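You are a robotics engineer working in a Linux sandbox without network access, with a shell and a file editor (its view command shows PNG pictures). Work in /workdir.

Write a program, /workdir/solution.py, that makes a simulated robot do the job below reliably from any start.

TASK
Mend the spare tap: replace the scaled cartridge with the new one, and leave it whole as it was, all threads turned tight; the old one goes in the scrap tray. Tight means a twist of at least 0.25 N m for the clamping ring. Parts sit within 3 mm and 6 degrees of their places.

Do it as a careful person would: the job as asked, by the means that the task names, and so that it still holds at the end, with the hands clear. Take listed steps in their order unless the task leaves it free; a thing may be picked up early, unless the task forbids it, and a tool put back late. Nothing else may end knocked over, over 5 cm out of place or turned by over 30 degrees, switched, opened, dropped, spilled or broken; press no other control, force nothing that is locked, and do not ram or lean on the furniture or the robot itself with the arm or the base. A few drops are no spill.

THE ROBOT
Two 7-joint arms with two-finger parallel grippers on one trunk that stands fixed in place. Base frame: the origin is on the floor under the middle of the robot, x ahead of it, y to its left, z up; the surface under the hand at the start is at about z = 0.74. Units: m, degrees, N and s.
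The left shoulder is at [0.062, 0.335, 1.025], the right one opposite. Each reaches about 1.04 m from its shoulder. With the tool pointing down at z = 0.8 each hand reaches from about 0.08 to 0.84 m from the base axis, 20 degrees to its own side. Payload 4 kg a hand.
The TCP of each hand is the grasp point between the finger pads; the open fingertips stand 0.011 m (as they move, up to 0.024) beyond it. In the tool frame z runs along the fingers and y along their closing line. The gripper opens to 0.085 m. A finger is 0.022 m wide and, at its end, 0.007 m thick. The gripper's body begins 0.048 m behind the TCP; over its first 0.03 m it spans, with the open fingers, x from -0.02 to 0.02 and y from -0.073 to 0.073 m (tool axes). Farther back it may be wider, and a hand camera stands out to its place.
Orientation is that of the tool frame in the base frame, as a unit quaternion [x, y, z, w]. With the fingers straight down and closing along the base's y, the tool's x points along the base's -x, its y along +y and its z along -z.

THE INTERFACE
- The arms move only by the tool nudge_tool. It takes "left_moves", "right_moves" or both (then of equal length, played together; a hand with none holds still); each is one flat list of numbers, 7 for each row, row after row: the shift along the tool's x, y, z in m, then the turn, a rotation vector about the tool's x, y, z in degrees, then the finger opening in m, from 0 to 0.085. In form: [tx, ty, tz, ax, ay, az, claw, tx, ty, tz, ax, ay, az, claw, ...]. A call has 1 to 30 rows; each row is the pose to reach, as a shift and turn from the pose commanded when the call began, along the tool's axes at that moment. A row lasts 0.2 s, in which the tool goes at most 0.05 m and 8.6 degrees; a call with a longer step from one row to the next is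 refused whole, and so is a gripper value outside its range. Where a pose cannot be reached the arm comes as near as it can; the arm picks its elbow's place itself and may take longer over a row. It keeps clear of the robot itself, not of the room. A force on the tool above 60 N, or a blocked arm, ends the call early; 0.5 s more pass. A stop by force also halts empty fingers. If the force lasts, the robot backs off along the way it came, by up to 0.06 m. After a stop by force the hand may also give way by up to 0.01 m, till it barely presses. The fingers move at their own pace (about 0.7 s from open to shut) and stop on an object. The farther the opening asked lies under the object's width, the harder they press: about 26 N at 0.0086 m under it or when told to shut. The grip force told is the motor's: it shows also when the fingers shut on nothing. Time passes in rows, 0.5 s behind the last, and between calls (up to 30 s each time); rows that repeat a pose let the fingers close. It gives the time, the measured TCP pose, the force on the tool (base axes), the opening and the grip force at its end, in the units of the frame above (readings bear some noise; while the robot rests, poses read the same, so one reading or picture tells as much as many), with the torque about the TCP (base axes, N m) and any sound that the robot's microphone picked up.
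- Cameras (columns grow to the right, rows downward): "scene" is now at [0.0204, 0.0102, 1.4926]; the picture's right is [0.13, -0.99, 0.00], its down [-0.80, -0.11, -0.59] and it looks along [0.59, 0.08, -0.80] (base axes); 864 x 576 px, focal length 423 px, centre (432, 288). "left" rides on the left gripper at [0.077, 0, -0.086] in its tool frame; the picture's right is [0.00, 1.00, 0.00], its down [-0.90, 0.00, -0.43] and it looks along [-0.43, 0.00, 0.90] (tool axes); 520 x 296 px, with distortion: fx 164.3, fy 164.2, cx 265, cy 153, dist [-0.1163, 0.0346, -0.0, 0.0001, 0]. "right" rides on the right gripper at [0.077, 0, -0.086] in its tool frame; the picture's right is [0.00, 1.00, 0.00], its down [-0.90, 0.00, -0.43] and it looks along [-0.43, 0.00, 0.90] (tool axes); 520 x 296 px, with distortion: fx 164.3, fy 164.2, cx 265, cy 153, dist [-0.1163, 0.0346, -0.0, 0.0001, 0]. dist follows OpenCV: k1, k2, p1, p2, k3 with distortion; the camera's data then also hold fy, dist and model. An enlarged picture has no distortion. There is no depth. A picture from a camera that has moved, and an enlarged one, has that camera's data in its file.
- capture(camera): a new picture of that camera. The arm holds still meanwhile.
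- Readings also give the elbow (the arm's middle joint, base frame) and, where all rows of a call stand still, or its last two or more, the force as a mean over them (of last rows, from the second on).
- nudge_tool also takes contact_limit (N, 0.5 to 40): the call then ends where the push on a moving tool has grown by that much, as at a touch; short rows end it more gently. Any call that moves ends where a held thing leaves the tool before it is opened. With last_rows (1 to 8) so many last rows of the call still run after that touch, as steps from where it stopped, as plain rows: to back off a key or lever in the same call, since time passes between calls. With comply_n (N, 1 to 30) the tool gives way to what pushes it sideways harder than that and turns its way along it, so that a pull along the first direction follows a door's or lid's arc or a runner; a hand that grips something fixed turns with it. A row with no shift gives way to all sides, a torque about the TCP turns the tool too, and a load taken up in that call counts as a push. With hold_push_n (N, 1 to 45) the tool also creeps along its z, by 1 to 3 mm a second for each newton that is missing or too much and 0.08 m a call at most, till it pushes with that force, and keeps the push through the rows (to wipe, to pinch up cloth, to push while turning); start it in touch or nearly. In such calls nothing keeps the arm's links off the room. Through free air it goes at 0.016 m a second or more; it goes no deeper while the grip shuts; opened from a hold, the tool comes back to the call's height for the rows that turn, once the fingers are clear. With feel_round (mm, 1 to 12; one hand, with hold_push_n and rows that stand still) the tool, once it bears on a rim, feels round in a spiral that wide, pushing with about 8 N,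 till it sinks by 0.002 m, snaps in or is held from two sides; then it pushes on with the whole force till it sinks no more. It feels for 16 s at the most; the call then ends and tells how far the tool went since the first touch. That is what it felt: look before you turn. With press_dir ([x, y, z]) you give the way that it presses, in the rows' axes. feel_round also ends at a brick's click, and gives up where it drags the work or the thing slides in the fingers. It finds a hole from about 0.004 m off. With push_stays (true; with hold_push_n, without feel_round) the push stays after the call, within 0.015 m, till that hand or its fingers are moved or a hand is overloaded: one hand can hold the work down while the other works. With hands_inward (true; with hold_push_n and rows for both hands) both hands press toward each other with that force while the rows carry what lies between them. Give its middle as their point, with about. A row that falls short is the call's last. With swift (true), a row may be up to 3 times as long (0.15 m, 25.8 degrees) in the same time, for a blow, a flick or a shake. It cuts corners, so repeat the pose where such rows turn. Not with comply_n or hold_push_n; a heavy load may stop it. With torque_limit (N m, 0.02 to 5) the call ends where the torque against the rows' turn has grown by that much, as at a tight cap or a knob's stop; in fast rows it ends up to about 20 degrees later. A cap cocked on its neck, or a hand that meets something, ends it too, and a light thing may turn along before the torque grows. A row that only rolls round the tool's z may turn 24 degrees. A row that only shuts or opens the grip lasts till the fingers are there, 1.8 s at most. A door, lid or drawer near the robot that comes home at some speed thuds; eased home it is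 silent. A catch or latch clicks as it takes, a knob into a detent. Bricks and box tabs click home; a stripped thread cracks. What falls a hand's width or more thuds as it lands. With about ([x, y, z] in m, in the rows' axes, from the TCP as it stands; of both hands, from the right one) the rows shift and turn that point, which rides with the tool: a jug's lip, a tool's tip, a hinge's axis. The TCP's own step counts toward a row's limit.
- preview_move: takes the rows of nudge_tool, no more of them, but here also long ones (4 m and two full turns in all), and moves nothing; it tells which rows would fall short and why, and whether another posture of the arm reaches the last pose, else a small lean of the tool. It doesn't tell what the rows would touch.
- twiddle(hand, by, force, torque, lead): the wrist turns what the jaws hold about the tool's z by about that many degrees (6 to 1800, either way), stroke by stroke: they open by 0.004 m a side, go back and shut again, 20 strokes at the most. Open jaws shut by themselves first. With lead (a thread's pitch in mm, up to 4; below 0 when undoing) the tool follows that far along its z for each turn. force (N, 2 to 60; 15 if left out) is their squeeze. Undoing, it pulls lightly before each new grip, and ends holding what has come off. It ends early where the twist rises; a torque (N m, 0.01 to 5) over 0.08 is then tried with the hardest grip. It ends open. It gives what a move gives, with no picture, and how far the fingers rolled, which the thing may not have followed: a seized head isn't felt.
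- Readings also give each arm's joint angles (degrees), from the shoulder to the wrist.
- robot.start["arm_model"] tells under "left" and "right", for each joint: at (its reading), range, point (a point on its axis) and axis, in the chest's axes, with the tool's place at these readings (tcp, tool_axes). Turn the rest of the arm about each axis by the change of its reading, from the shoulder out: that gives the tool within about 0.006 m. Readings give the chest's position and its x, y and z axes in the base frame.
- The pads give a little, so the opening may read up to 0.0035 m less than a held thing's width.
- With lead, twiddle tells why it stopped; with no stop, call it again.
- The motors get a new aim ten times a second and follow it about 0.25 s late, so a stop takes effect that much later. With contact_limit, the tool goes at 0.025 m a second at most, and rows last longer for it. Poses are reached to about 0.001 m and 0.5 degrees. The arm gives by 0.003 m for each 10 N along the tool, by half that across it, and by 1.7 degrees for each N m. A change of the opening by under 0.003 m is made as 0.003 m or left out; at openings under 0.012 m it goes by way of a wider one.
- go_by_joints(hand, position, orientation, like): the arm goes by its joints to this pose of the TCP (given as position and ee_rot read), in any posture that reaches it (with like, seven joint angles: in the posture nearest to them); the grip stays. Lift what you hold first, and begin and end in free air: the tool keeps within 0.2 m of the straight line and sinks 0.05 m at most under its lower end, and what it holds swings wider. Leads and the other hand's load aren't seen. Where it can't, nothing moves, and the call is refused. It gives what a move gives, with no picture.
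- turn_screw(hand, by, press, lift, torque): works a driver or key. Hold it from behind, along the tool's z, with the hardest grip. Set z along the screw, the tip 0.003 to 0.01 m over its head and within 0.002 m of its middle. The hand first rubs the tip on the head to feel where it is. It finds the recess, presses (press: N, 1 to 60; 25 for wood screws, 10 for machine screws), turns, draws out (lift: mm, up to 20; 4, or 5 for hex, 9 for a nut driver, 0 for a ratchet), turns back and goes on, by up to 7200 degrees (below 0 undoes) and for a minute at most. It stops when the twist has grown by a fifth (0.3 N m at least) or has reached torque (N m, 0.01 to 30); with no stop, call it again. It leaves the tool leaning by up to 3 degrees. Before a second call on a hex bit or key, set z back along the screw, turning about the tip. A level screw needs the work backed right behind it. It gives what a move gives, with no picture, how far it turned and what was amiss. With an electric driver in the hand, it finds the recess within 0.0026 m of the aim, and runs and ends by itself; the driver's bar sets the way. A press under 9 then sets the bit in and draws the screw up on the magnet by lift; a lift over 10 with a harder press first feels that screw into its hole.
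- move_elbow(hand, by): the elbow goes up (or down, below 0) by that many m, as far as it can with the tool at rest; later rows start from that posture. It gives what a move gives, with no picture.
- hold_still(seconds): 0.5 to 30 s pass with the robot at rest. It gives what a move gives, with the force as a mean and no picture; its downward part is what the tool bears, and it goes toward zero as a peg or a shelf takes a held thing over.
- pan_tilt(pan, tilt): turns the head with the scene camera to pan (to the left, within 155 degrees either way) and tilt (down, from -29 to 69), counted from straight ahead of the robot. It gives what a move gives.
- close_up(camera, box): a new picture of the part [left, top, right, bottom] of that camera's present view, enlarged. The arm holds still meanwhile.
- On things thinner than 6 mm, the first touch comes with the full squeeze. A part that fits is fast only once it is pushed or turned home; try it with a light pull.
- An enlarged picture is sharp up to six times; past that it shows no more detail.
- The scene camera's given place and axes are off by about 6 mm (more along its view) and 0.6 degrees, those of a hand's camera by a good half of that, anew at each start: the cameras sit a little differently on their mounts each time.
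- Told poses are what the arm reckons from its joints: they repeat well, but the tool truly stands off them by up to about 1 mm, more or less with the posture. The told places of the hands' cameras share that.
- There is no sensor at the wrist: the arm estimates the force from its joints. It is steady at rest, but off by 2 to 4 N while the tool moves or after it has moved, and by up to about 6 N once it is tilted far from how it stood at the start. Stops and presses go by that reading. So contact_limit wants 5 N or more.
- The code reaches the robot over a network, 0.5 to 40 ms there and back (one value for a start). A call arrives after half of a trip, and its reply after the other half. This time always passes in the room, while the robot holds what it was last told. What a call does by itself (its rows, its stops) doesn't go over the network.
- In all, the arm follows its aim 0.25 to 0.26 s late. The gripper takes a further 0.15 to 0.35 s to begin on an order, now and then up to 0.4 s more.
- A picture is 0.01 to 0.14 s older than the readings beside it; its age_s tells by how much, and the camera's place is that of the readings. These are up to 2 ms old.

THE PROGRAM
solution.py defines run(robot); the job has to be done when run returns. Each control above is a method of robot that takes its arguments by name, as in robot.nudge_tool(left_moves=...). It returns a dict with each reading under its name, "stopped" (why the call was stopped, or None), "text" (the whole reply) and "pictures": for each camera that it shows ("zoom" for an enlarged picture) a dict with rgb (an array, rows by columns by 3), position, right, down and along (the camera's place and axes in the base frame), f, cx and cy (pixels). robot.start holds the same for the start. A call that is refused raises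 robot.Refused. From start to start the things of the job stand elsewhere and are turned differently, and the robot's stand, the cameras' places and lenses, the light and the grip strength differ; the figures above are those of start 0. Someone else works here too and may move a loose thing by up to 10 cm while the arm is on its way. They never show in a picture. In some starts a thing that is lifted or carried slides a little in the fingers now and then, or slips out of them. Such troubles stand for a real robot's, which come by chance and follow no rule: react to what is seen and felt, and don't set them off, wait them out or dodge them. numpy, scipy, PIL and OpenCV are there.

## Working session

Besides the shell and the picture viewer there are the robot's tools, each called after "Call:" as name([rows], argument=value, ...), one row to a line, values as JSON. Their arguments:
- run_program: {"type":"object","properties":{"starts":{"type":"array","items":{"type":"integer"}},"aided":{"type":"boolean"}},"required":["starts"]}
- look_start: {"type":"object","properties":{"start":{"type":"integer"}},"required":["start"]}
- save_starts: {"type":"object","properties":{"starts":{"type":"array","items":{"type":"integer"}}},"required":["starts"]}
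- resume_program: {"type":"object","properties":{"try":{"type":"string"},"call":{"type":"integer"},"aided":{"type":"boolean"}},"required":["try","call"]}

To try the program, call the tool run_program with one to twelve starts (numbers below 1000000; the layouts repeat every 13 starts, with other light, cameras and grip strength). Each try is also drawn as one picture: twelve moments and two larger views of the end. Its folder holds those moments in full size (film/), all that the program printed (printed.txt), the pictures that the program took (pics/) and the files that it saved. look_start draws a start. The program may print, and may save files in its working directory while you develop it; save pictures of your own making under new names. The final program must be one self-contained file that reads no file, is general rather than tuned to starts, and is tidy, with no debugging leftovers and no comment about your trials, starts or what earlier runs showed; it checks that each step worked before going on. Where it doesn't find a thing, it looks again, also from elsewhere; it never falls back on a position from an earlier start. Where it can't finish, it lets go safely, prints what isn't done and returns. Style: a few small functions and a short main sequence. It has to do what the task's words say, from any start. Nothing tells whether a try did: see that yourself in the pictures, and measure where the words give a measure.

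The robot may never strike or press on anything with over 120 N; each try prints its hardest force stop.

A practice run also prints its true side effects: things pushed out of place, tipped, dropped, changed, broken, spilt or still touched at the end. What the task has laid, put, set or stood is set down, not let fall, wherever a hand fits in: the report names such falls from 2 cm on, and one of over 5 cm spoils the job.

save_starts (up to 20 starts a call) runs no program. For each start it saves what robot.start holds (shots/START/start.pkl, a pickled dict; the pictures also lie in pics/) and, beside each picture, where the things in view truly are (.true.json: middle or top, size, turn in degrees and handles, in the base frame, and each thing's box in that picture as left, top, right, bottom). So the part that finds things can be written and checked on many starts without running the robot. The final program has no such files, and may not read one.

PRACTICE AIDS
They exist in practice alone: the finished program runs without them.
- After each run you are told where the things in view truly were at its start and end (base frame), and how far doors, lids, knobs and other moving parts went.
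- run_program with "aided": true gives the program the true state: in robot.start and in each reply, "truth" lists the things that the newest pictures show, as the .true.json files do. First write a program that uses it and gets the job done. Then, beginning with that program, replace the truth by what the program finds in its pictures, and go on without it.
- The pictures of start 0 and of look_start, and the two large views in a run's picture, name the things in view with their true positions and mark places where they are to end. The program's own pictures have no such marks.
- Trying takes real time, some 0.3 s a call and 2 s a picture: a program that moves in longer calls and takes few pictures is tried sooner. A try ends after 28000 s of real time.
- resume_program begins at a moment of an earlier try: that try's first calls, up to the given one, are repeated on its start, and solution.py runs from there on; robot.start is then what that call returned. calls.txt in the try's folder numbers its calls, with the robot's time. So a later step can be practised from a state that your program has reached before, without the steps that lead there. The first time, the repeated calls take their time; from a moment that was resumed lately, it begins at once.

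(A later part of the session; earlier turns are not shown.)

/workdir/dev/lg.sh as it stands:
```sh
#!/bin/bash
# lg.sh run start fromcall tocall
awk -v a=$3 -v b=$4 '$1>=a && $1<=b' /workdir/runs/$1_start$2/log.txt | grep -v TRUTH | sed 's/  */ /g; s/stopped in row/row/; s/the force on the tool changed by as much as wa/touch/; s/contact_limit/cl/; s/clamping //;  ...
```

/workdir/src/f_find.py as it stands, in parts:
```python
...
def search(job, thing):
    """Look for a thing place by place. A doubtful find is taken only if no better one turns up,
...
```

```bash
cd /workdir/dev; W=220 ./lg.sh 043 66 280 409 | grep -v "FIT .* lever match=0.[012]" | cut -c1-220 | head -150
```

```text
 280 459.2 l p=[0.5941 0.0604 0.9138] h=-90.8 tilt=0.4 err= F=[-8.9, 3.6, 33.9] Tz=0.11 w=0.03 wr=68 q56=-7,72 {'hold_push_n': 33} ['heard: snap']
 281 460.5 l p=[0.5949 0.0601 0.9395] h=-90.8 tilt=0.1 err=[ 0.8 -0.3 -23.3] F=[0.6, 0.3, 0.4] Tz=0.26 w=0.03 wr=68 q56=-6,76 
 281 460.5 STEP press_on lever real 470
 282 464.4 l p=[0.4106 0.0915 0.8038] h=-90.3 tilt=0.1 err=[-0.4 0.2 -0.1] F=[0.1, 0.0, -0.1] Tz=0.28 w=0.064 wr=62 q56=-6,36 
 284 465.4 FIT 45 lever match=0.66 col=1.00 p=[0.4113 0.091 0.7403] h=-90.2 tilt=0.2 TRUE [0.41, 0.059, 0.753] yaw 0.0 tilt 0 err=[1.3 0.3 0.2]
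 284 465.4 FIT 46 lever match=0.67 col=1.00 p=[0.4115 0.091 0.7406] h=-90.2 tilt=0.2 TRUE [0.41, 0.059, 0.753] yaw 0.0 tilt 0 err=[1.4 0.3 0.4]
 285 466.5 l p=[0.4111 0.0916 0.7988] h=-89.8 tilt=0.6 err=[-0.4 0.6 -0.1] F=[0.4, -0.9, -1.1] Tz=0.21 w=0.064 wr=62 q56=-6,36 
 286 468.8 l p=[0.4119 0.0906 0.7634] h=-90.3 tilt=0.1 err=[ 0.5 -0.4 -0.5] F=[-0.1, -1.0, 1.0] Tz=0.23 w=0.064 wr=62 q56=-6,30 {'cl': 8} 
 287 470.7 l p=[0.4117 0.0907 0.7635] h=-90.3 tilt=0.2 err= F=[-0.4, -1.1, 1.1] Tz=0.22 w=0.044 wr=62 q56=-6,30 
 288 474.7 l p=[0.595 0.0612 0.9493] h=-90.2 tilt=0.2 err=[0.3 1.1 0.8] F=[-1.4, 0.2, -1.2] Tz=0.13 w=0.044 wr=67 q56=-6,77 
 290 475.8 FIT 47 lever match=0.59 col=1.00 p=[0.595 0.0642 0.925 ] h=-90.7 tilt=7.9 TRUE [0.594, 0.029, 0.939] yaw 0.0 tilt 0 err=[ 1. 2.2 -1.7]
 290 475.8 HOLD lever shift [-2.8 -0.2 1.4] turn [ 0. -8.1 0.7] now [-3.1 -0.2 24.6]
 290 475.8 FIT 48 tap match=0.54 col=0.99 p=[0.5946 0.0603 0.7483] h=-90.2 tilt=0.0 TRUE [0.594, 0.026, 0.812] yaw 0.0 tilt 0 err=[0.4 1.3 0.3]
 291 480.0 l p=[0.4115 0.0308 0.7944] h=-89.3 tilt=8.1 err=[ 0.2 -0.8 -0.6] F=[0.9, -1.2, -0.4] Tz=0.22 w=0.044 wr=65 q56=-14,30 
 292 482.5 l p=[0.4119 0.0314 0.7663] h=-89.7 tilt=8.0 err=[ 0.6 -0.2 9.3] F=[-0.2, -0.6, 2.0] Tz=0.22 w=0.044 wr=66 q56=-14,26 {'cl': 6} ['row 10 (left hand): touchs asked; the commanded ']
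 292 482.5 set down lever high 0.0013
 293 483.6 l p=[0.4119 0.0313 0.7663] h=-89.7 tilt=8.0 err= F=[0.0, -0.7, 1.5] Tz=0.22 w=0.0645 wr=66 q56=-14,26 
 294 484.7 l p=[0.411 0.0381 0.8112] h=-89.7 tilt=8.0 err=[-0.8 0.5 0.3] F=[0.4, 0.3, 0.1] Tz=0.09 w=0.0645 wr=65 q56=-12,33 
 294 484.7 MISHAP the lever sat askew in the hand
 295 489.4 l p=[0.3595 0.3284 1.0863] h=-60.1 tilt=0.1 err=[-0.5 -1.6 1.3] F=[0.3, -1.9, 0.2] Tz=0.3 w=0.0645 wr=59 q56=1,81 
 296 489.4 CHANGE [ 0.4052 -0.0128 0.7553] 0.48
 297 493.6 l p=[0.4057 0.0643 0.9743] h=-90.1 tilt=0.3 err=[ 0.5 0.5 -1. ] F=[-0.8, 0.2, 0.2] Tz=0.11 w=0.0853 wr=53 q56=-1,65 
 300 497.4 l p=[ 0.3516 -0.1064 0.975 ] h=-120.2 tilt=0.2 err=[-0.1 -0.8 -0.3] F=[-0.2, -0.4, 0.9] Tz=0.04 w=0.0853 wr=61 q56=4,72 
 303 501.3 l p=[ 0.4591 -0.1053 0.9749] h=-59.6 tilt=0.4 err=[ 0.3 0.3 -0.4] F=[0.4, -1.4, 0.1] Tz=0.19 w=0.0853 wr=15 q56=-5,81 
 305 502.3 FIT 49 lever match=0.62 col=1.00 p=[0.4115 0.0288 0.7403] h=-90.1 tilt=0.0 TRUE [0.411, -0.004, 0.753] yaw 0.0 tilt 0 err=[0.5 1.1 0.2]
 305 502.3 FIT 50 lever match=0.63 col=1.00 p=[0.4115 0.0284 0.7415] h=-90.1 tilt=0.1 TRUE [0.411, -0.004, 0.753] yaw 0.0 tilt 0 err=[0.5 0.7 1.4]
 305 502.3 FIT 55 lever match=0.33 col=1.00 p=[0.4112 0.0334 0.7661] h=-90.0 tilt=180.0 TRUE [0.411, -0.004, 0.753] yaw 0.0 tilt 0 err=[0.2 5.7 0.2]
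 305 502.3 FIT 56 lever match=0.39 col=1.00 p=[0.4113 0.0337 0.7709] h=-89.8 tilt=169.3 TRUE [0.411, -0.004, 0.753] yaw 0.0 tilt 0 err=[0.3 4.4 5.8]
 305 502.3 FOUND lever views 3 at [ 0.4052 -0.0128 0.7553] match 0.62 [ 0.4114 -0.0029 0.7532] tilt 0 TRUE [0.411, -0.004, 0.753] tilt 0
 306 510.8 l p=[0.4115 0.029 0.8031] h=-90.0 tilt=0.2 err=[-0. 0.2 -0.8] F=[-1.4, -0.9, 0.5] Tz=0.2 w=0.0645 wr=50 q56=-0,40 
 308 511.9 FIT 57 lever match=0.65 col=1.00 p=[0.4118 0.0288 0.7403] h=-89.6 tilt=0.0 TRUE [0.411, -0.004, 0.753] yaw 0.0 tilt 0 err=[0.8 1.1 0.2]
 308 511.9 FIT 58 lever match=0.67 col=1.00 p=[0.4107 0.0289 0.7409] h=-89.6 tilt=2.8 TRUE [0.411, -0.004, 0.753] yaw 0.0 tilt 0 err=[0.2 1.1 0.5]
 309 513.0 l p=[0.4118 0.0286 0.7989] h=-90.0 tilt=0.2 err=[ 0. -0.2 0. ] F=[0.1, -0.8, 0.3] Tz=0.3 w=0.0645 wr=50 q56=-0,39 
 310 515.3 l p=[0.4116 0.0285 0.764 ] h=-89.6 tilt=0.1 err=[-0.2 -0.3 0.1] F=[-0.1, -0.2, 1.8] Tz=0.23 w=0.0645 wr=49 q56=-0,34 {'cl': 8} 
 311 517.1 l p=[0.4116 0.0284 0.7643] h=-89.6 tilt=0.1 err= F=[-0.1, -0.4, 1.8] Tz=0.2 w=0.044 wr=49 q56=-0,34 
 312 519.7 l p=[0.4944 0.0441 0.8997] h=-89.6 tilt=0.2 err=[-100.2 -15.8 -49.6] F=[-0.6, -0.8, 0.0] Tz=0.11 w=0.0092 wr=57 q56=-0,60 ['heard: thud', 'row 10 (left hand): the held thing left the tool; the commanded pose i
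 313 520.4 l p=[0.4945 0.0441 0.8997] h=-89.6 tilt=0.2 err= F=[-0.8, -1.0, -0.3] Tz=0.08 w=0.0 wr=57 q56=-0,60 
 314 521.9 l p=[0.4944 0.0441 0.8995] h=-89.6 tilt=0.2 err= F=[-1.1, -0.9, 0.0] Tz=0.08 w=0.0645 wr=57 q56=-0,60 
 315 522.8 l p=[0.4945 0.0443 0.9454] h=-89.6 tilt=0.2 err=[0.2 0.2 0.9] F=[1.0, -0.9, -0.2] Tz=0.14 w=0.0645 wr=56 q56=-0,67 
 315 522.8 MISHAP the lever slipped out of the hand
 316 526.8 l p=[0.3599 0.3303 1.0843] h=-60.2 tilt=0.3 err=[-0.1 0.3 -0.7] F=[0.1, -1.1, 0.2] Tz=0.15 w=0.0645 wr=60 q56=0,81 
 317 526.8 CHANGE [0.4834 0.0096 0.7603] 0.59
 318 531.0 l p=[0.4846 0.0859 0.975 ] h=-89.9 tilt=0.0 err=[ 1.2 -0.3 -0.3] F=[1.2, 0.3, 1.2] Tz=0.45 w=0.0853 wr=60 q56=-0,69 
 321 534.9 l p=[ 0.4311 -0.0807 0.9742] h=-120.0 tilt=0.1 err=[-0.3 -0.1 -1.1] F=[0.9, -0.2, 0.6] Tz=0.18 w=0.0853 wr=69 q56=5,75 
 324 538.7 l p=[ 0.5355 -0.0807 0.9749] h=-59.9 tilt=0.1 err=[ 0. -0.1 -0.4] F=[-1.0, -1.5, 0.0] Tz=0.22 w=0.0853 wr=21 q56=-4,87 
 326 539.7 FIT 59 lever match=0.64 col=1.00 p=[0.4837 0.0419 0.7483] h=-88.5 tilt=0.0 TRUE [0.484, 0.009, 0.761] yaw 2.0 tilt 0 err=[-0.3 1.2 0.2]
 326 539.7 FIT 60 lever match=0.65 col=1.00 p=[0.4833 0.0418 0.7501] h=-88.5 tilt=1.8 TRUE [0.484, 0.009, 0.761] yaw 2.0 tilt 0 err=[-0.5 0.8 1.8]
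 326 539.7 FIT 62 lever match=0.32 col=1.00 p=[0.4957 0.0403 0.7631] h=-88.7 tilt=87.9 TRUE [0.484, 0.009, 0.761] yaw 2.0 tilt 0 err=[-0.9 -0.5 2.5]
 326 539.7 FIT 65 lever match=0.36 col=0.96 p=[0.4832 0.0463 0.7661] h=-88.1 tilt=180.0 TRUE [0.484, 0.009, 0.761] yaw 2.0 tilt 0 err=[-0.8 5.5 -7.8]
 326 539.7 FIT 66 lever match=0.36 col=1.00 p=[0.4813 0.0465 0.7677] h=-88.4 tilt=168.4 TRUE [0.484, 0.009, 0.761] yaw 2.0 tilt 0 err=[-4.5 4.8 -5.4]
 326 539.7 FIT 67 lever match=0.36 col=0.98 p=[0.4832 0.0515 0.7582] h=-88.3 tilt=25.0 TRUE [0.484, 0.009, 0.761] yaw 2.0 tilt 0 err=[-0.7 8.6 3.6]
 326 539.7 FIT 68 lever match=0.42 col=1.00 p=[0.4829 0.0501 0.7446] h=-88.4 tilt=14.6 TRUE [0.484, 0.009, 0.761] yaw 2.0 tilt 0 err=[-0.8 7.4 -4.6]
 326 539.7 FOUND lever views 3 at [0.4834 0.0096 0.7603] match 0.64 [0.4846 0.0102 0.7612] tilt 0 TRUE [0.484, 0.009, 0.761] tilt 0
 327 571.7 l p=[0.4844 0.0425 0.8623] h=-88.5 tilt=0.2 err=[0.7 0.6 0.4] F=[0.6, -0.7, 1.7] Tz=0.34 w=0.0645 wr=54 q56=0,54 
 329 572.8 FIT 69 lever match=0.67 col=1.00 p=[0.4836 0.0419 0.7483] h=-88.0 tilt=0.0 TRUE [0.484, 0.009, 0.761] yaw 2.0 tilt 0 err=[-0.4 1.1 0.2]
 329 572.8 FIT 70 lever match=0.70 col=1.00 p=[0.4837 0.0413 0.7495] h=-88.0 tilt=0.6 TRUE [0.484, 0.009, 0.761] yaw 2.0 tilt 0 err=[-0.4 0.7 1.3]
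 330 574.3 l p=[0.484 0.042 0.8069] h=-88.1 tilt=0.2 err=[0.4 0.1 0. ] F=[-0.2, -1.9, 0.6] Tz=0.15 w=0.0645 wr=54 q56=1,46 
 331 576.6 l p=[0.4834 0.0421 0.7719] h=-88.1 tilt=0.1 err=[-0.2 0.2 0. ] F=[0.5, -1.8, 0.7] Tz=0.24 w=0.0645 wr=53 q56=1,42 {'cl': 8} 
 332 578.3 l p=[0.483 0.0421 0.7718] h=-88.1 tilt=0.3 err= F=[-0.1, -2.9, 0.3] Tz=0.22 w=0.044 wr=53 q56=1,41 
 333 580.3 l p=[0.4842 0.042 0.8778] h=-88.1 tilt=0.5 err=[-110.4 -18.5 -71. ] F=[0.2, -0.3, -0.3] Tz=0.01 w=0.0255 wr=53 q56=1,56 ['row 7 (left hand): the held thing left the tool; the commanded pose is now the measured
 334 581.0 l p=[0.4843 0.0421 0.8779] h=-88.1 tilt=0.5 err= F=[-0.2, -0.4, -0.8] Tz=-0.01 w=0.0 wr=53 q56=1,56 
 335 582.5 l p=[0.4843 0.0421 0.8779] h=-88.1 tilt=0.5 err= F=[0.1, -0.3, -0.9] Tz=-0.01 w=0.064 wr=53 q56=1,56 
 336 583.4 l p=[0.4839 0.042 0.9227] h=-88.1 tilt=0.5 err=[-0.1 0.2 -0.2] F=[0.0, -1.3, 0.3] Tz=0.02 w=0.064 wr=53 q56=1,63 
 336 583.4 MISHAP the lever slipped out of the hand
 337 587.6 l p=[0.3599 0.3295 1.0856] h=-60.1 tilt=0.2 err=[-0.1 -0.5 0.6] F=[0.5, -1.0, -1.0] Tz=0.2 w=0.064 wr=60 q56=0,81 
 338 587.6 CHANGE [0.4638 0.0283 0.7571] 0.62
 339 591.8 l p=[0.4638 0.1044 0.9752] h=-90.0 tilt=0.4 err=[-0. -0.5 -0.1] F=[0.1, -0.6, 1.5] Tz=0.18 w=0.0853 wr=61 q56=0,67 
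 342 595.7 l p=[ 0.4113 -0.0641 0.975 ] h=-120.0 tilt=0.2 err=[ 0.5 -0.5 -0.3] F=[0.4, -1.6, -0.5] Tz=0.21 w=0.0853 wr=68 q56=5,73 
 345 599.5 l p=[ 0.5165 -0.0633 0.9747] h=-60.0 tilt=0.1 err=[-0.4 0.3 -0.6] F=[0.3, -1.2, 0.1] Tz=0.03 w=0.0853 wr=22 q56=-4,82 
 347 600.5 FIT 71 lever match=0.45 col=1.00 p=[0.473 0.054 0.7483] h=-97.1 tilt=0.0 TRUE [0.47, 0.022, 0.758] yaw -5.0 tilt 19 err=[3. 0.3 3.2]
 347 600.5 FIT 72 lever match=0.56 col=1.00 p=[0.477 0.0545 0.7499] h=-95.2 tilt=16.1 TRUE [0.47, 0.022, 0.758] yaw -5.0 tilt 19 err=[4.1 0.5 3.6]
 347 600.5 FIT 74 lever match=0.30 col=1.00 p=[0.4834 0.0539 0.7619] h=-91.4 tilt=84.5 TRUE [0.47, 0.022, 0.758] yaw -5.0 tilt 19 err=[1. 0.4 4.9]
 347 600.5 FIT 76 lever match=0.37 col=1.00 p=[0.4569 0.0558 0.7686] h=-98.2 tilt=106.0 TRUE [0.47, 0.022, 0.758] yaw -5.0 tilt 19 err=[-1.6 0.8 7.7]
 347 600.5 FIT 77 lever match=0.35 col=1.00 p=[0.4702 0.0608 0.7661] h=-88.2 tilt=180.0 TRUE [0.47, 0.022, 0.758] yaw -5.0 tilt 19 err=[ 0.2 7.1 -4.8]
 347 600.5 FIT 78 lever match=0.39 col=1.00 p=[0.4704 0.0608 0.7658] h=-89.3 tilt=176.3 TRUE [0.47, 0.022, 0.758] yaw -5.0 tilt 19 err=[ 1. 6.7 -4.7]
 347 600.5 FOUND lever views 3 at [0.4638 0.0283 0.7571] match 0.51 [0.4705 0.0227 0.7608] tilt 16 TRUE [0.47, 0.022, 0.758] tilt 19
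 348 614.0 l p=[0.458 0.0535 0.8154] h=-109.6 tilt=15.9 err=[-0.1 0.3 0.1] F=[0.0, -1.0, 1.4] Tz=0.28 w=0.064 wr=52 q56=20,25 
 350 615.0 FIT 79 lever match=0.51 col=1.00 p=[0.4759 0.0543 0.7499] h=-93.8 tilt=16.1 TRUE [0.47, 0.022, 0.758] yaw -5.0 tilt 19 err=[3.1 0.2 3.6]
 350 615.0 FIT 80 lever match=0.68 col=1.00 p=[0.4774 0.0548 0.7484] h=-93.6 tilt=18.7 TRUE [0.47, 0.022, 0.758] yaw -5.0 tilt 19 err=[4.1 0.7 1.8]
 351 616.1 l p=[0.4583 0.0523 0.811 ] h=-108.7 tilt=15.9 err=[-0.2 -0.4 0.5] F=[-0.1, 0.1, 0.0] Tz=0.26 w=0.064 wr=51 q56=19,25 
 352 618.5 l p=[0.468 0.0546 0.7763] h=-107.9 tilt=16.4 err=[-0.2 1.1 -0.6] F=[-0.8, -0.2, 0.9] Tz=0.41 w=0.064 wr=49 q56=20,20 {'cl': 8} 
 353 620.3 l p=[0.468 0.0542 0.7767] h=-107.9 tilt=16.4 err= F=[0.4, -0.5, 1.0] Tz=0.36 w=0.0467 wr=49 q56=20,20 
 354 623.2 l p=[0.4557 0.0524 0.8199] h=-108.1 tilt=16.4 err=[ 0.4 -0.5 0. ] F=[0.6, 0.6, -0.5] Tz=0.05 w=0.0467 wr=50 q56=20,26 {'cl': 10} 
 355 625.1 l p=[0.4112 0.0321 0.7975] h=-104.8 tilt=0.3 err=[-0.4 0.3 -0.8] F=[0.5, -0.9, -0.4] Tz=0.23 w=0.0467 wr=58 q56=7,39 
 356 627.5 l p=[0.4118 0.0317 0.7716] h=-104.8 tilt=0.7 err=[ 0.2 -0.1 11.3] F=[-1.0, -0.6, -0.7] Tz=0.21 w=0.0467 wr=57 q56=8,35 {'cl': 6} ['row 9 (left hand): touchs asked; the commanded p']
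 357 628.5 l p=[0.4117 0.0314 0.7706] h=-104.8 tilt=0.6 err=[ 0.1 -0.4 10.3] F=[0.2, -0.3, -0.6] Tz=0.07 w=0.0465 wr=57 q56=8,35 {'cl': 6} ['row 3 (left hand): touchs asked; the commanded p']
 357 628.5 set down lever high 0.0023
 358 629.6 l p=[0.4118 0.0314 0.7707] h=-104.8 tilt=0.6 err= F=[-0.1, -0.3, 0.6] Tz=0.06 w=0.0675 wr=57 q56=8,35 
 359 630.6 l p=[0.4114 0.0319 0.8165] h=-104.3 tilt=0.3 err=[0. 0.7 0.8] F=[0.9, -0.2, 0.4] Tz=-0.09 w=0.0675 wr=58 q56=7,42 
 360 635.3 l p=[0.3611 0.3304 1.0843] h=-60.1 tilt=0.3 err=[ 1.1 0.4 -0.7] F=[0.0, -0.6, 0.8] Tz=0.22 w=0.0675 wr=60 q56=-0,80 
 361 635.3 CHANGE [ 0.405 -0.0006 0.7553] 0.47
 362 639.5 l p=[0.4043 0.0752 0.9743] h=-90.2 tilt=0.3 err=[-0.7 -0.8 -1. ] F=[1.0, -0.7, 0.2] Tz=0.26 w=0.0853 wr=51 q56=3,65 
 365 643.3 l p=[ 0.3513 -0.0932 0.9746] h=-120.2 tilt=0.2 err=[-0.2 0.2 -0.7] F=[0.5, 0.2, 0.7] Tz=0.06 w=0.0853 wr=57 q56=10,72 
 368 647.2 l p=[ 0.4585 -0.0935 0.9748] h=-60.1 tilt=0.3 err=[-0.1 -0.1 -0.5] F=[-1.1, -0.6, 1.2] Tz=0.11 w=0.0853 wr=13 q56=1,79 
 370 648.2 FIT 81 lever match=0.61 col=1.00 p=[0.4128 0.0327 0.7403] h=-91.5 tilt=0.0 TRUE [0.411, 0.0, 0.753] yaw -2.0 tilt 0 err=[1.8 0.9 0.2]
 370 648.2 FIT 82 lever match=0.62 col=1.00 p=[0.4129 0.032 0.7413] h=-91.6 tilt=0.3 TRUE [0.411, 0.0, 0.753] yaw -2.0 tilt 0 err=[2. 0.3 1.2]
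 370 648.2 FIT 84 lever match=0.30 col=1.00 p=[0.4274 0.0324 0.7522] h=-91.0 tilt=82.5 TRUE [0.411, 0.0, 0.753] yaw -2.0 tilt 0 err=[4.1 0.9 0.5]
 370 648.2 FIT 86 lever match=0.30 col=1.00 p=[0.41 0.0322 0.7542] h=-98.8 tilt=77.8 TRUE [0.411, 0.0, 0.753] yaw -2.0 tilt 0 err=[10.8 -0.9 3.3]
 370 648.2 FIT 87 lever match=0.34 col=1.00 p=[0.4155 0.0356 0.7661] h=-89.5 tilt=180.0 TRUE [0.411, 0.0, 0.753] yaw -2.0 tilt 0 err=[4.5 3.9 0.2]
 370 648.2 FIT 88 lever match=0.41 col=1.00 p=[0.4144 0.0373 0.7643] h=-90.5 tilt=166.8 TRUE [0.411, 0.0, 0.753] yaw -2.0 tilt 0 err=[ 5.6 6.8 -1.3]
 370 648.2 FOUND lever views 3 at [ 0.405 -0.0006 0.7553] match 0.61 [0.412 0.001 0.7532] tilt 0 TRUE [0.411, 0.0, 0.753] tilt 0
 371 657.0 l p=[0.4135 0.0333 0.8034] h=-91.5 tilt=0.3 err=[ 0.7 0.6 -0.5] F=[-0.2, 0.0, 0.0] Tz=0.16 w=0.0645 wr=44 q56=8,40 
 373 658.1 MISHAP the lever is not where it was
 374 663.0 l p=[0.3594 0.33 1.0857] h=-59.9 tilt=0.2 err=[-0.6 0. 0.7] F=[0.8, -0.2, 0.1] Tz=0.03 w=0.0645 wr=60 q56=0,81 
 375 663.0 CHANGE [0.3914 0.0609 0.7553] 0.51
 376 666.8 l p=[0.391 0.1373 0.9739] h=-90.4 tilt=0.3 err=[-0.4 -0.2 -1.4] F=[0.0, -0.2, 0.6] Tz=0.14 w=0.0853 wr=58 q56=2,62 
 379 670.6 l p=[ 0.3382 -0.0331 0.9755] h=-119.7 tilt=0.3 err=[ 0.4 -1.2 0.2] F=[0.1, -1.0, 0.5] Tz=0.1 w=0.0853 wr=60 q56=8,67 
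 382 674.4 l p=[ 0.4457 -0.0316 0.9746] h=-59.7 tilt=0.3 err=[ 0.8 0.3 -0.7] F=[-1.0, -1.3, 0.4] Tz=0.09 w=0.0853 wr=16 q56=2,73 
 384 675.5 FIT 90 lever match=0.59 col=1.00 p=[0.4035 0.0944 0.7403] h=-92.0 tilt=0.0 TRUE [0.401, 0.061, 0.753] yaw -2.0 tilt 0 err=[2.5 1.7 0.2]
 384 675.5 FIT 91 lever match=0.60 col=1.00 p=[0.4035 0.0938 0.7412] h=-92.0 tilt=0.3 TRUE [0.401, 0.061, 0.753] yaw -2.0 tilt 0 err=[2.4 1.1 1.1]
 384 675.5 FIT 97 lever match=0.40 col=1.00 p=[0.406 0.0941 0.7678] h=-94.0 tilt=167.1 TRUE [0.401, 0.061, 0.753] yaw -2.0 tilt 0 err=[ 4.7 -0.5 2.8]
 384 675.5 FOUND lever views 3 at [0.3914 0.0609 0.7553] match 0.59 [0.4024 0.0628 0.7532] tilt 0 TRUE [0.401, 0.061, 0.753] tilt 0
 385 684.5 l p=[0.4037 0.0938 0.8039] h=-92.3 tilt=0.4 err=[ 0.2 -0.6 0. ] F=[0.4, 0.2, 0.7] Tz=0.11 w=0.0645 wr=50 q56=8,35 
 387 685.5 FIT 98 lever match=0.63 col=1.00 p=[0.4032 0.0938 0.7403] h=-91.5 tilt=0.0 TRUE [0.401, 0.061, 0.753] yaw -2.0 tilt 0 err=[2.2 1. 0.2]
 387 685.5 FIT 99 lever match=0.63 col=1.00 p=[0.4035 0.0937 0.7405] h=-91.5 tilt=0.7 TRUE [0.401, 0.061, 0.753] yaw -2.0 tilt 0 err=[2.3 1. 0.3]
 388 686.6 l p=[0.4029 0.0938 0.7983] h=-91.5 tilt=0.1 err=[-0.3 -0. -0.6] F=[-0.8, -0.5, 0.5] Tz=0.21 w=0.0645 wr=49 q56=8,34 
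 389 688.9 l p=[0.4033 0.094 0.7641] h=-91.5 tilt=0.3 err=[0.1 0.2 0.2] F=[1.1, -1.6, 0.0] Tz=0.12 w=0.0645 wr=49 q56=9,28 {'cl': 8} 
 390 690.7 l p=[0.403 0.0939 0.7641] h=-91.5 tilt=0.4 err= F=[1.0, -1.7, 0.1] Tz=0.13 w=0.044 wr=49 q56=9,28 
 391 693.3 l p=[0.4993 0.0768 0.9138] h=-90.8 tilt=0.2 err=[-95.3 16.4 -35.3] F=[0.2, 0.5, 1.1] Tz=0.17 w=0.0255 wr=56 q56=6,61 ['row 10 (left hand): the held thing left the tool; the commanded pose is now the measured '
 392 694.0 l p=[0.499 0.0766 0.9139] h=-90.8 tilt=0.2 err= F=[0.3, 0.4, 1.0] Tz=0.16 w=0.0 wr=56 q56=6,61 
 393 695.6 l p=[0.499 0.0766 0.914 ] h=-90.8 tilt=0.2 err= F=[0.4, 0.5, 1.0] Tz=0.15 w=0.064 wr=56 q56=6,61 
 394 696.5 l p=[0.4993 0.077 0.9596] h=-90.8 tilt=0.2 err=[0.4 0.4 0.6] F=[-1.0, -0.2, -0.7] Tz=-0.02 w=0.064 wr=57 q56=5,68 
 394 696.5 MISHAP the lever slipped out of the hand
 395 700.2 l p=[0.3596 0.3294 1.0839] h=-59.8 tilt=0.3 err=[-0.4 -0.6 -1.1] F=[0.0, -1.7, 0.7] Tz=0.07 w=0.064 wr=60 q56=-0,80 
 396 700.2 CHANGE [0.447 0.0785 0.7559] 0.61
 397 704.0 l p=[0.4467 0.1555 0.9745] h=-90.2 tilt=0.6 err=[-0.3 0.4 -0.8] F=[0.7, -0.1, 0.6] Tz=0.17 w=0.0853 wr=62 q56=4,65 
 400 707.9 l p=[ 0.4475 -0.0295 0.9759] h=-90.2 tilt=0.2 err=[ 0.5 -1.2 0.6] F=[-0.1, 0.1, -0.7] Tz=0.07 w=0.0853 wr=43 q56=5,73 
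 403 711.7 l p=[0.354 0.0255 0.975 ] h=-150.1 tilt=0.4 err=[-0.6 0.4 -0.3] F=[0.4, 0.1, 0.8] Tz=0.11 w=0.0853 wr=94 q56=11,64 
 405 712.7 FIT 100 lever match=0.44 col=1.00 p=[0.4641 0.106 0.7403] h=-115.3 tilt=0.0 TRUE [0.452, 0.076, 0.752] yaw -29.0 tilt 18 err=[1.6 0.9 1.2]
 405 712.7 FIT 101 lever match=0.51 col=1.00 p=[0.4675 0.1062 0.7465] h=-116.0 tilt=10.5 TRUE [0.452, 0.076, 0.752] yaw -29.0 tilt 18 err=[2.9 0.6 6.6]
 405 712.7 FIT 103 lever match=0.30 col=1.00 p=[0.4795 0.1009 0.7576] h=-105.2 tilt=87.1 TRUE [0.452, 0.076, 0.752] yaw -29.0 tilt 18 err=[ 7.7 -0.3 3.9]
 405 712.7 FIT 106 lever match=0.35 col=1.00 p=[0.4627 0.1035 0.7741] h=-114.9 tilt=180.0 TRUE [0.452, 0.076, 0.752] yaw -29.0 tilt 18 err=[ 0.5 -1.7 9.2]
 405 712.7 FIT 107 lever match=0.37 col=1.00 p=[0.4624 0.1034 0.7741] h=-115.7 tilt=176.1 TRUE [0.452, 0.076, 0.752] yaw -29.0 tilt 18 err=[-0.1 -2.2 9.6]
 405 712.7 FOUND lever views 3 at [0.447 0.0785 0.7559] match 0.46 [0.4505 0.0774 0.7532] tilt 0 TRUE [0.452, 0.076, 0.752] tilt 18
 406 725.3 l p=[0.4296 0.0336 0.8165] h=-115.4 tilt=2.9 err=[-0.2 -0.1 -0.5] F=[-0.2, -1.6, 1.0] Tz=0.2 w=0.0345 wr=70 q56=10,43 
 408 726.4 FIT 108 lever match=0.31 col=1.00 p=[0.4702 0.1116 0.7403] h=-116.9 tilt=0.0 TRUE [0.452, 0.076, 0.752] yaw -29.0 tilt 18 err=[6.7 6.9 1.2]
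 408 726.4 FIT 109 lever match=0.52 col=1.00 p=[0.471 0.1073 0.7454] h=-117.2 tilt=17.4 TRUE [0.452, 0.076, 0.752] yaw -29.0 tilt 18 err=[4.2 2.2 5. ]
 408 726.4 MISHAP the lever lies otherwise than it seemed
 409 731.5 l p=[0.3588 0.3302 1.0847] h=-59.7 tilt=0.2 err=[-1.2 0.2 -0.3] F=[1.2, -1.2, -0.2] Tz=-0.12 w=0.0345 wr=60 q56=-0,81 
 409 731.5 END real 696
```

View /workdir/runs/043_start66/film.png

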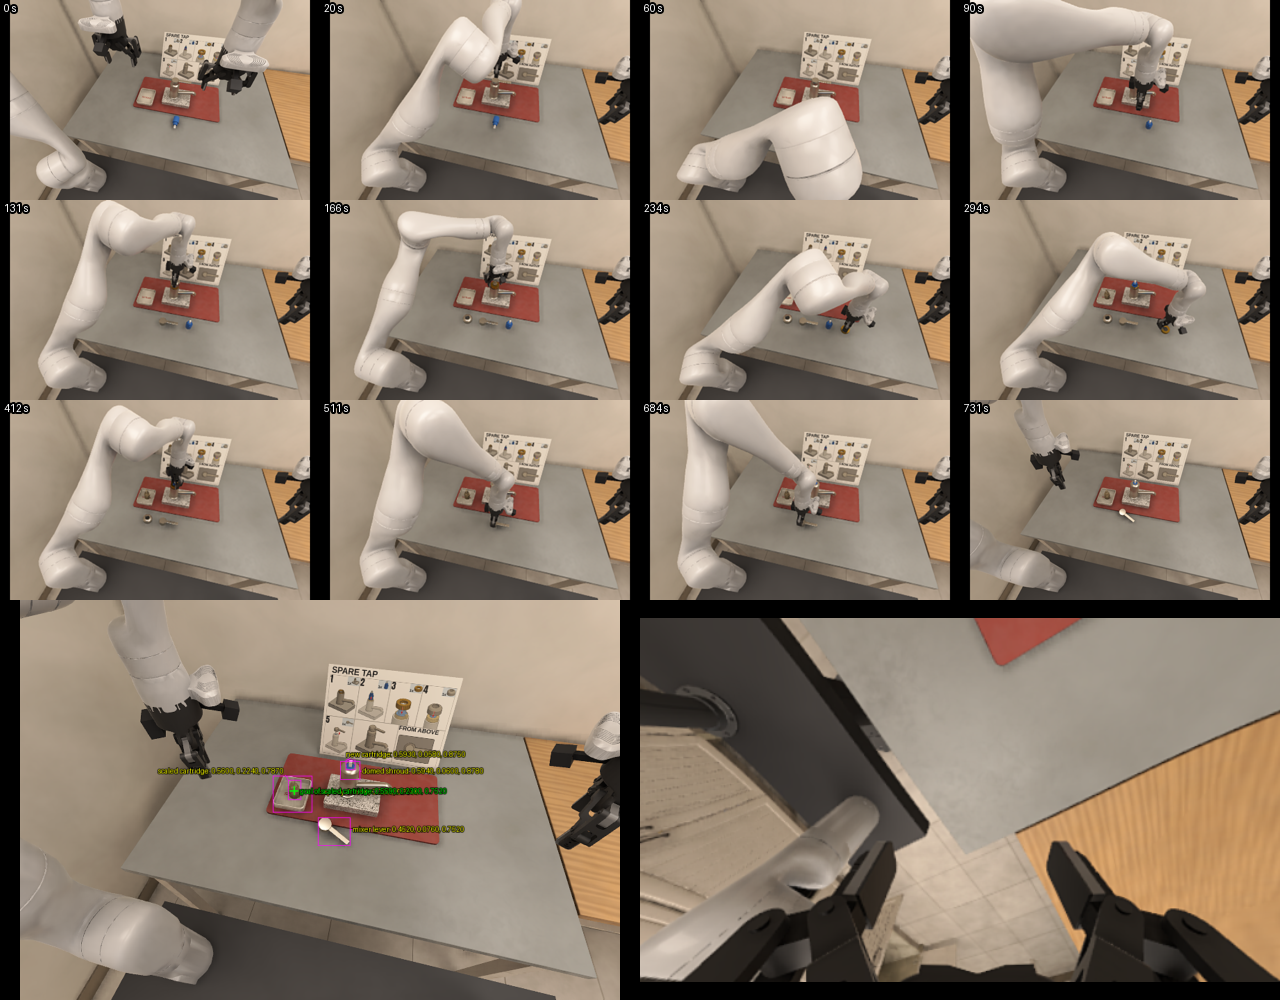

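```bash
cd /workdir/runs; for f in 0[2-4]*/log.txt; do grep -B1 -h " HOLD " $f | grep -v "^--" | paste - - | sed "s|^|${f%/log.txt} |"; done > /tmp/holds.txt; wc -l /tmp/holds.txt; python3 - <<'EOF'
import re, numpy as np
rows=[]
for l in open('/tmp/holds.txt'):
    m=re.search(r'FIT \d+ (.*?) match=([\d.-]+) col=([\d.]+).*? tilt=([\d.]+) (TRUE .*?tilt (\d+) err=\[(.*?)\])?.*HOLD .*? shift \[(.*?)\] turn \[(.*?)\]',l)
    if not m: continue
    rows.append((l.split()[0],m[1],float(m[2]),float(m[3]),float(m[4]),m[6],m[7],np.array(m[8].split(),float),np.array(m[9].split(),float)))
for name in sorted({r[1] for r in rows}):
    R=[r for r in rows if r[1]==name]
    t=np.array([abs(r[8][1]) for r in R])
    print(name,len(R),'match min/5%/med',np.percentile([r[2] for r in R],[0,5,50]).round(2),'col min',min(r[3] for r in R),'turn>3:',(t>3).sum(),'>6:',(t>6).sum())
    for r in R:
        if abs(r[8][1])>3 or abs(r[7]).max()>3: print('   ',r[0],r[2],'tilt',r[4],'true',r[5],'err',r[6],'shift',r[7],'turn',r[8])
EOF
```

```text
305 /tmp/holds.txt
clamping ring 77 match min/5%/med [0.55 0.56 0.63] col min 0.42 turn>3: 0 >6: 0
    033_start57 0.64 tilt 0.5 true 1 err -0.6 -0.6 -1.  shift [-0.4 -0.6  3.9] turn [-0.   0.5 -0.2]
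    043_start72 0.6 tilt 0.5 true 0 err -0.3 -0.3 -0.4 shift [-0.4  0.2  4. ] turn [-0.  -0.6 -0.1]
lever 71 match min/5%/med [0.56 0.58 0.63] col min 0.8 turn>3: 6 >6: 1
    020_start31 0.81 tilt 3.7 true 4 err -0.3  0.9  1.6 shift [0.6 0.2 1.8] turn [ 0.  -3.4  0.6]
    028_start66 0.62 tilt 3.9 true 3 err 0.6 2.2 0.8 shift [-1.8 -0.3  3. ] turn [ 0.  -3.9  1. ]
    033_start57 0.58 tilt 3.2 true 3 err -0.2  1.1  1.  shift [-0.   0.1  1.3] turn [ 0.  -3.2  0.8]
    033_start66 0.63 tilt 4.8 true 4 err 0.5 2.7 1.  shift [-2.2 -0.1  3.1] turn [ 0.  -4.9  0.9]
    043_start53018 0.62 tilt 3.0 true 3 err -0.5  0.2  1.  shift [-1.2 -0.2  1.7] turn [-0.  -3.3  0.3]
    043_start66 0.59 tilt 7.9 true 0 err  1.   2.2 -1.7 shift [-2.8 -0.2  1.4] turn [ 0.  -8.1  0.7]
new cartridge 77 match min/5%/med [0.47 0.49 0.57] col min 0.33 turn>3: 0 >6: 0
    020_start14 0.55 tilt 0.2 true 0 err -1.7 -1.  -3.7 shift [-0.5  1.   3.1] turn [ 0.2 -0.1  0.1]
    020_start16 0.5 tilt 0.1 true 0 err -1.4 -0.4 -3.5 shift [-1.7  0.1  6. ] turn [-0.1 -0.   1.5]
    027_start52 0.5 tilt 0.8 true 0 err -0.8  2.3 -2.3 shift [-1.1 -0.9  3.2] turn [-0.2 -0.5 -0.9]
    028_start64 0.59 tilt 0.3 true 0 err  0.2  0.7 -1.1 shift [-0.2  0.6  4. ] turn [-0.3 -0.1 -0.1]
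    028_start73 0.47 tilt 0.8 true 0 err -0.3 -0.   1.2 shift [ 0.5 -0.3  5.1] turn [ 0.1 -0.6 -1.1]
    033_start61 0.6 tilt 0.7 true 0 err -0.3  0.4 -1.4 shift [-1.1  0.8  3.5] turn [ 0.2 -0.4  0.8]
    037_start2009 0.55 tilt 0.5 true 0 err -1.7 -1.6 -2.1 shift [ 0.4 -0.7  7.1] turn [-0.4  0.3  0.1]
    042_start53024 0.58 tilt 0.1 true 0 err  0.7  2.  -1.4 shift [-0.3 -0.1  7.2] turn [0.  0.1 0.7]
    043_start53018 0.63 tilt 0.8 true 0 err -0.5 -1.3  0.4 shift [-1.6 -0.3  4.9] turn [ 0.2 -0.6 -0.5]
    043_start66 0.58 tilt 0.1 true 0 err 0.3 1.  0.2 shift [ 0.6 -0.   4.5] turn [ 0.  -0.1  0.3]
shroud 80 match min/5%/med [0.41 0.57 0.64] col min 0.84 turn>3: 0 >6: 0
    020_start16 0.68 tilt 1.0 true 0 err  0.4  0.3 -1.5 shift [-1.2  0.2  3.3] turn [-0.  -1.1 -0.4]
    027_start59 0.6 tilt 1.6 true 1 err  0.1 -1.  -0.6 shift [ 0.7  0.8 12.3] turn [ 0.1 -1.4 -2.5]
    027_start62 0.56 tilt 2.0 true 1 err -1.4 -2.3  0.  shift [-0.1  0.7 12.7] turn [ 0.  -1.8 -3.2]
    037_start53018 0.56 tilt 1.2 true 0 err  0.  -0.3 -1.5 shift [-0.5 -0.2 -3.2] turn [-0.  -1.1  0.7]
    042_start71 0.67 tilt 2.1 true 0 err  0.4  1.  -0.7 shift [-0.5  0.2  9. ] turn [-0.  -2.3  0.1]
    043_start53018 0.57 tilt 0.4 true 1 err -0.2 -0.8 -1.5 shift [-1.4 -0.1 -3.4] turn [-0.  -0.2  0.3]
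    043_start73 0.46 tilt 0.5 true 0 err -0.   0.9 -1.1 shift [-1.3  0.  -3.8] turn [ 0.1 -0.6 -1.8]
```

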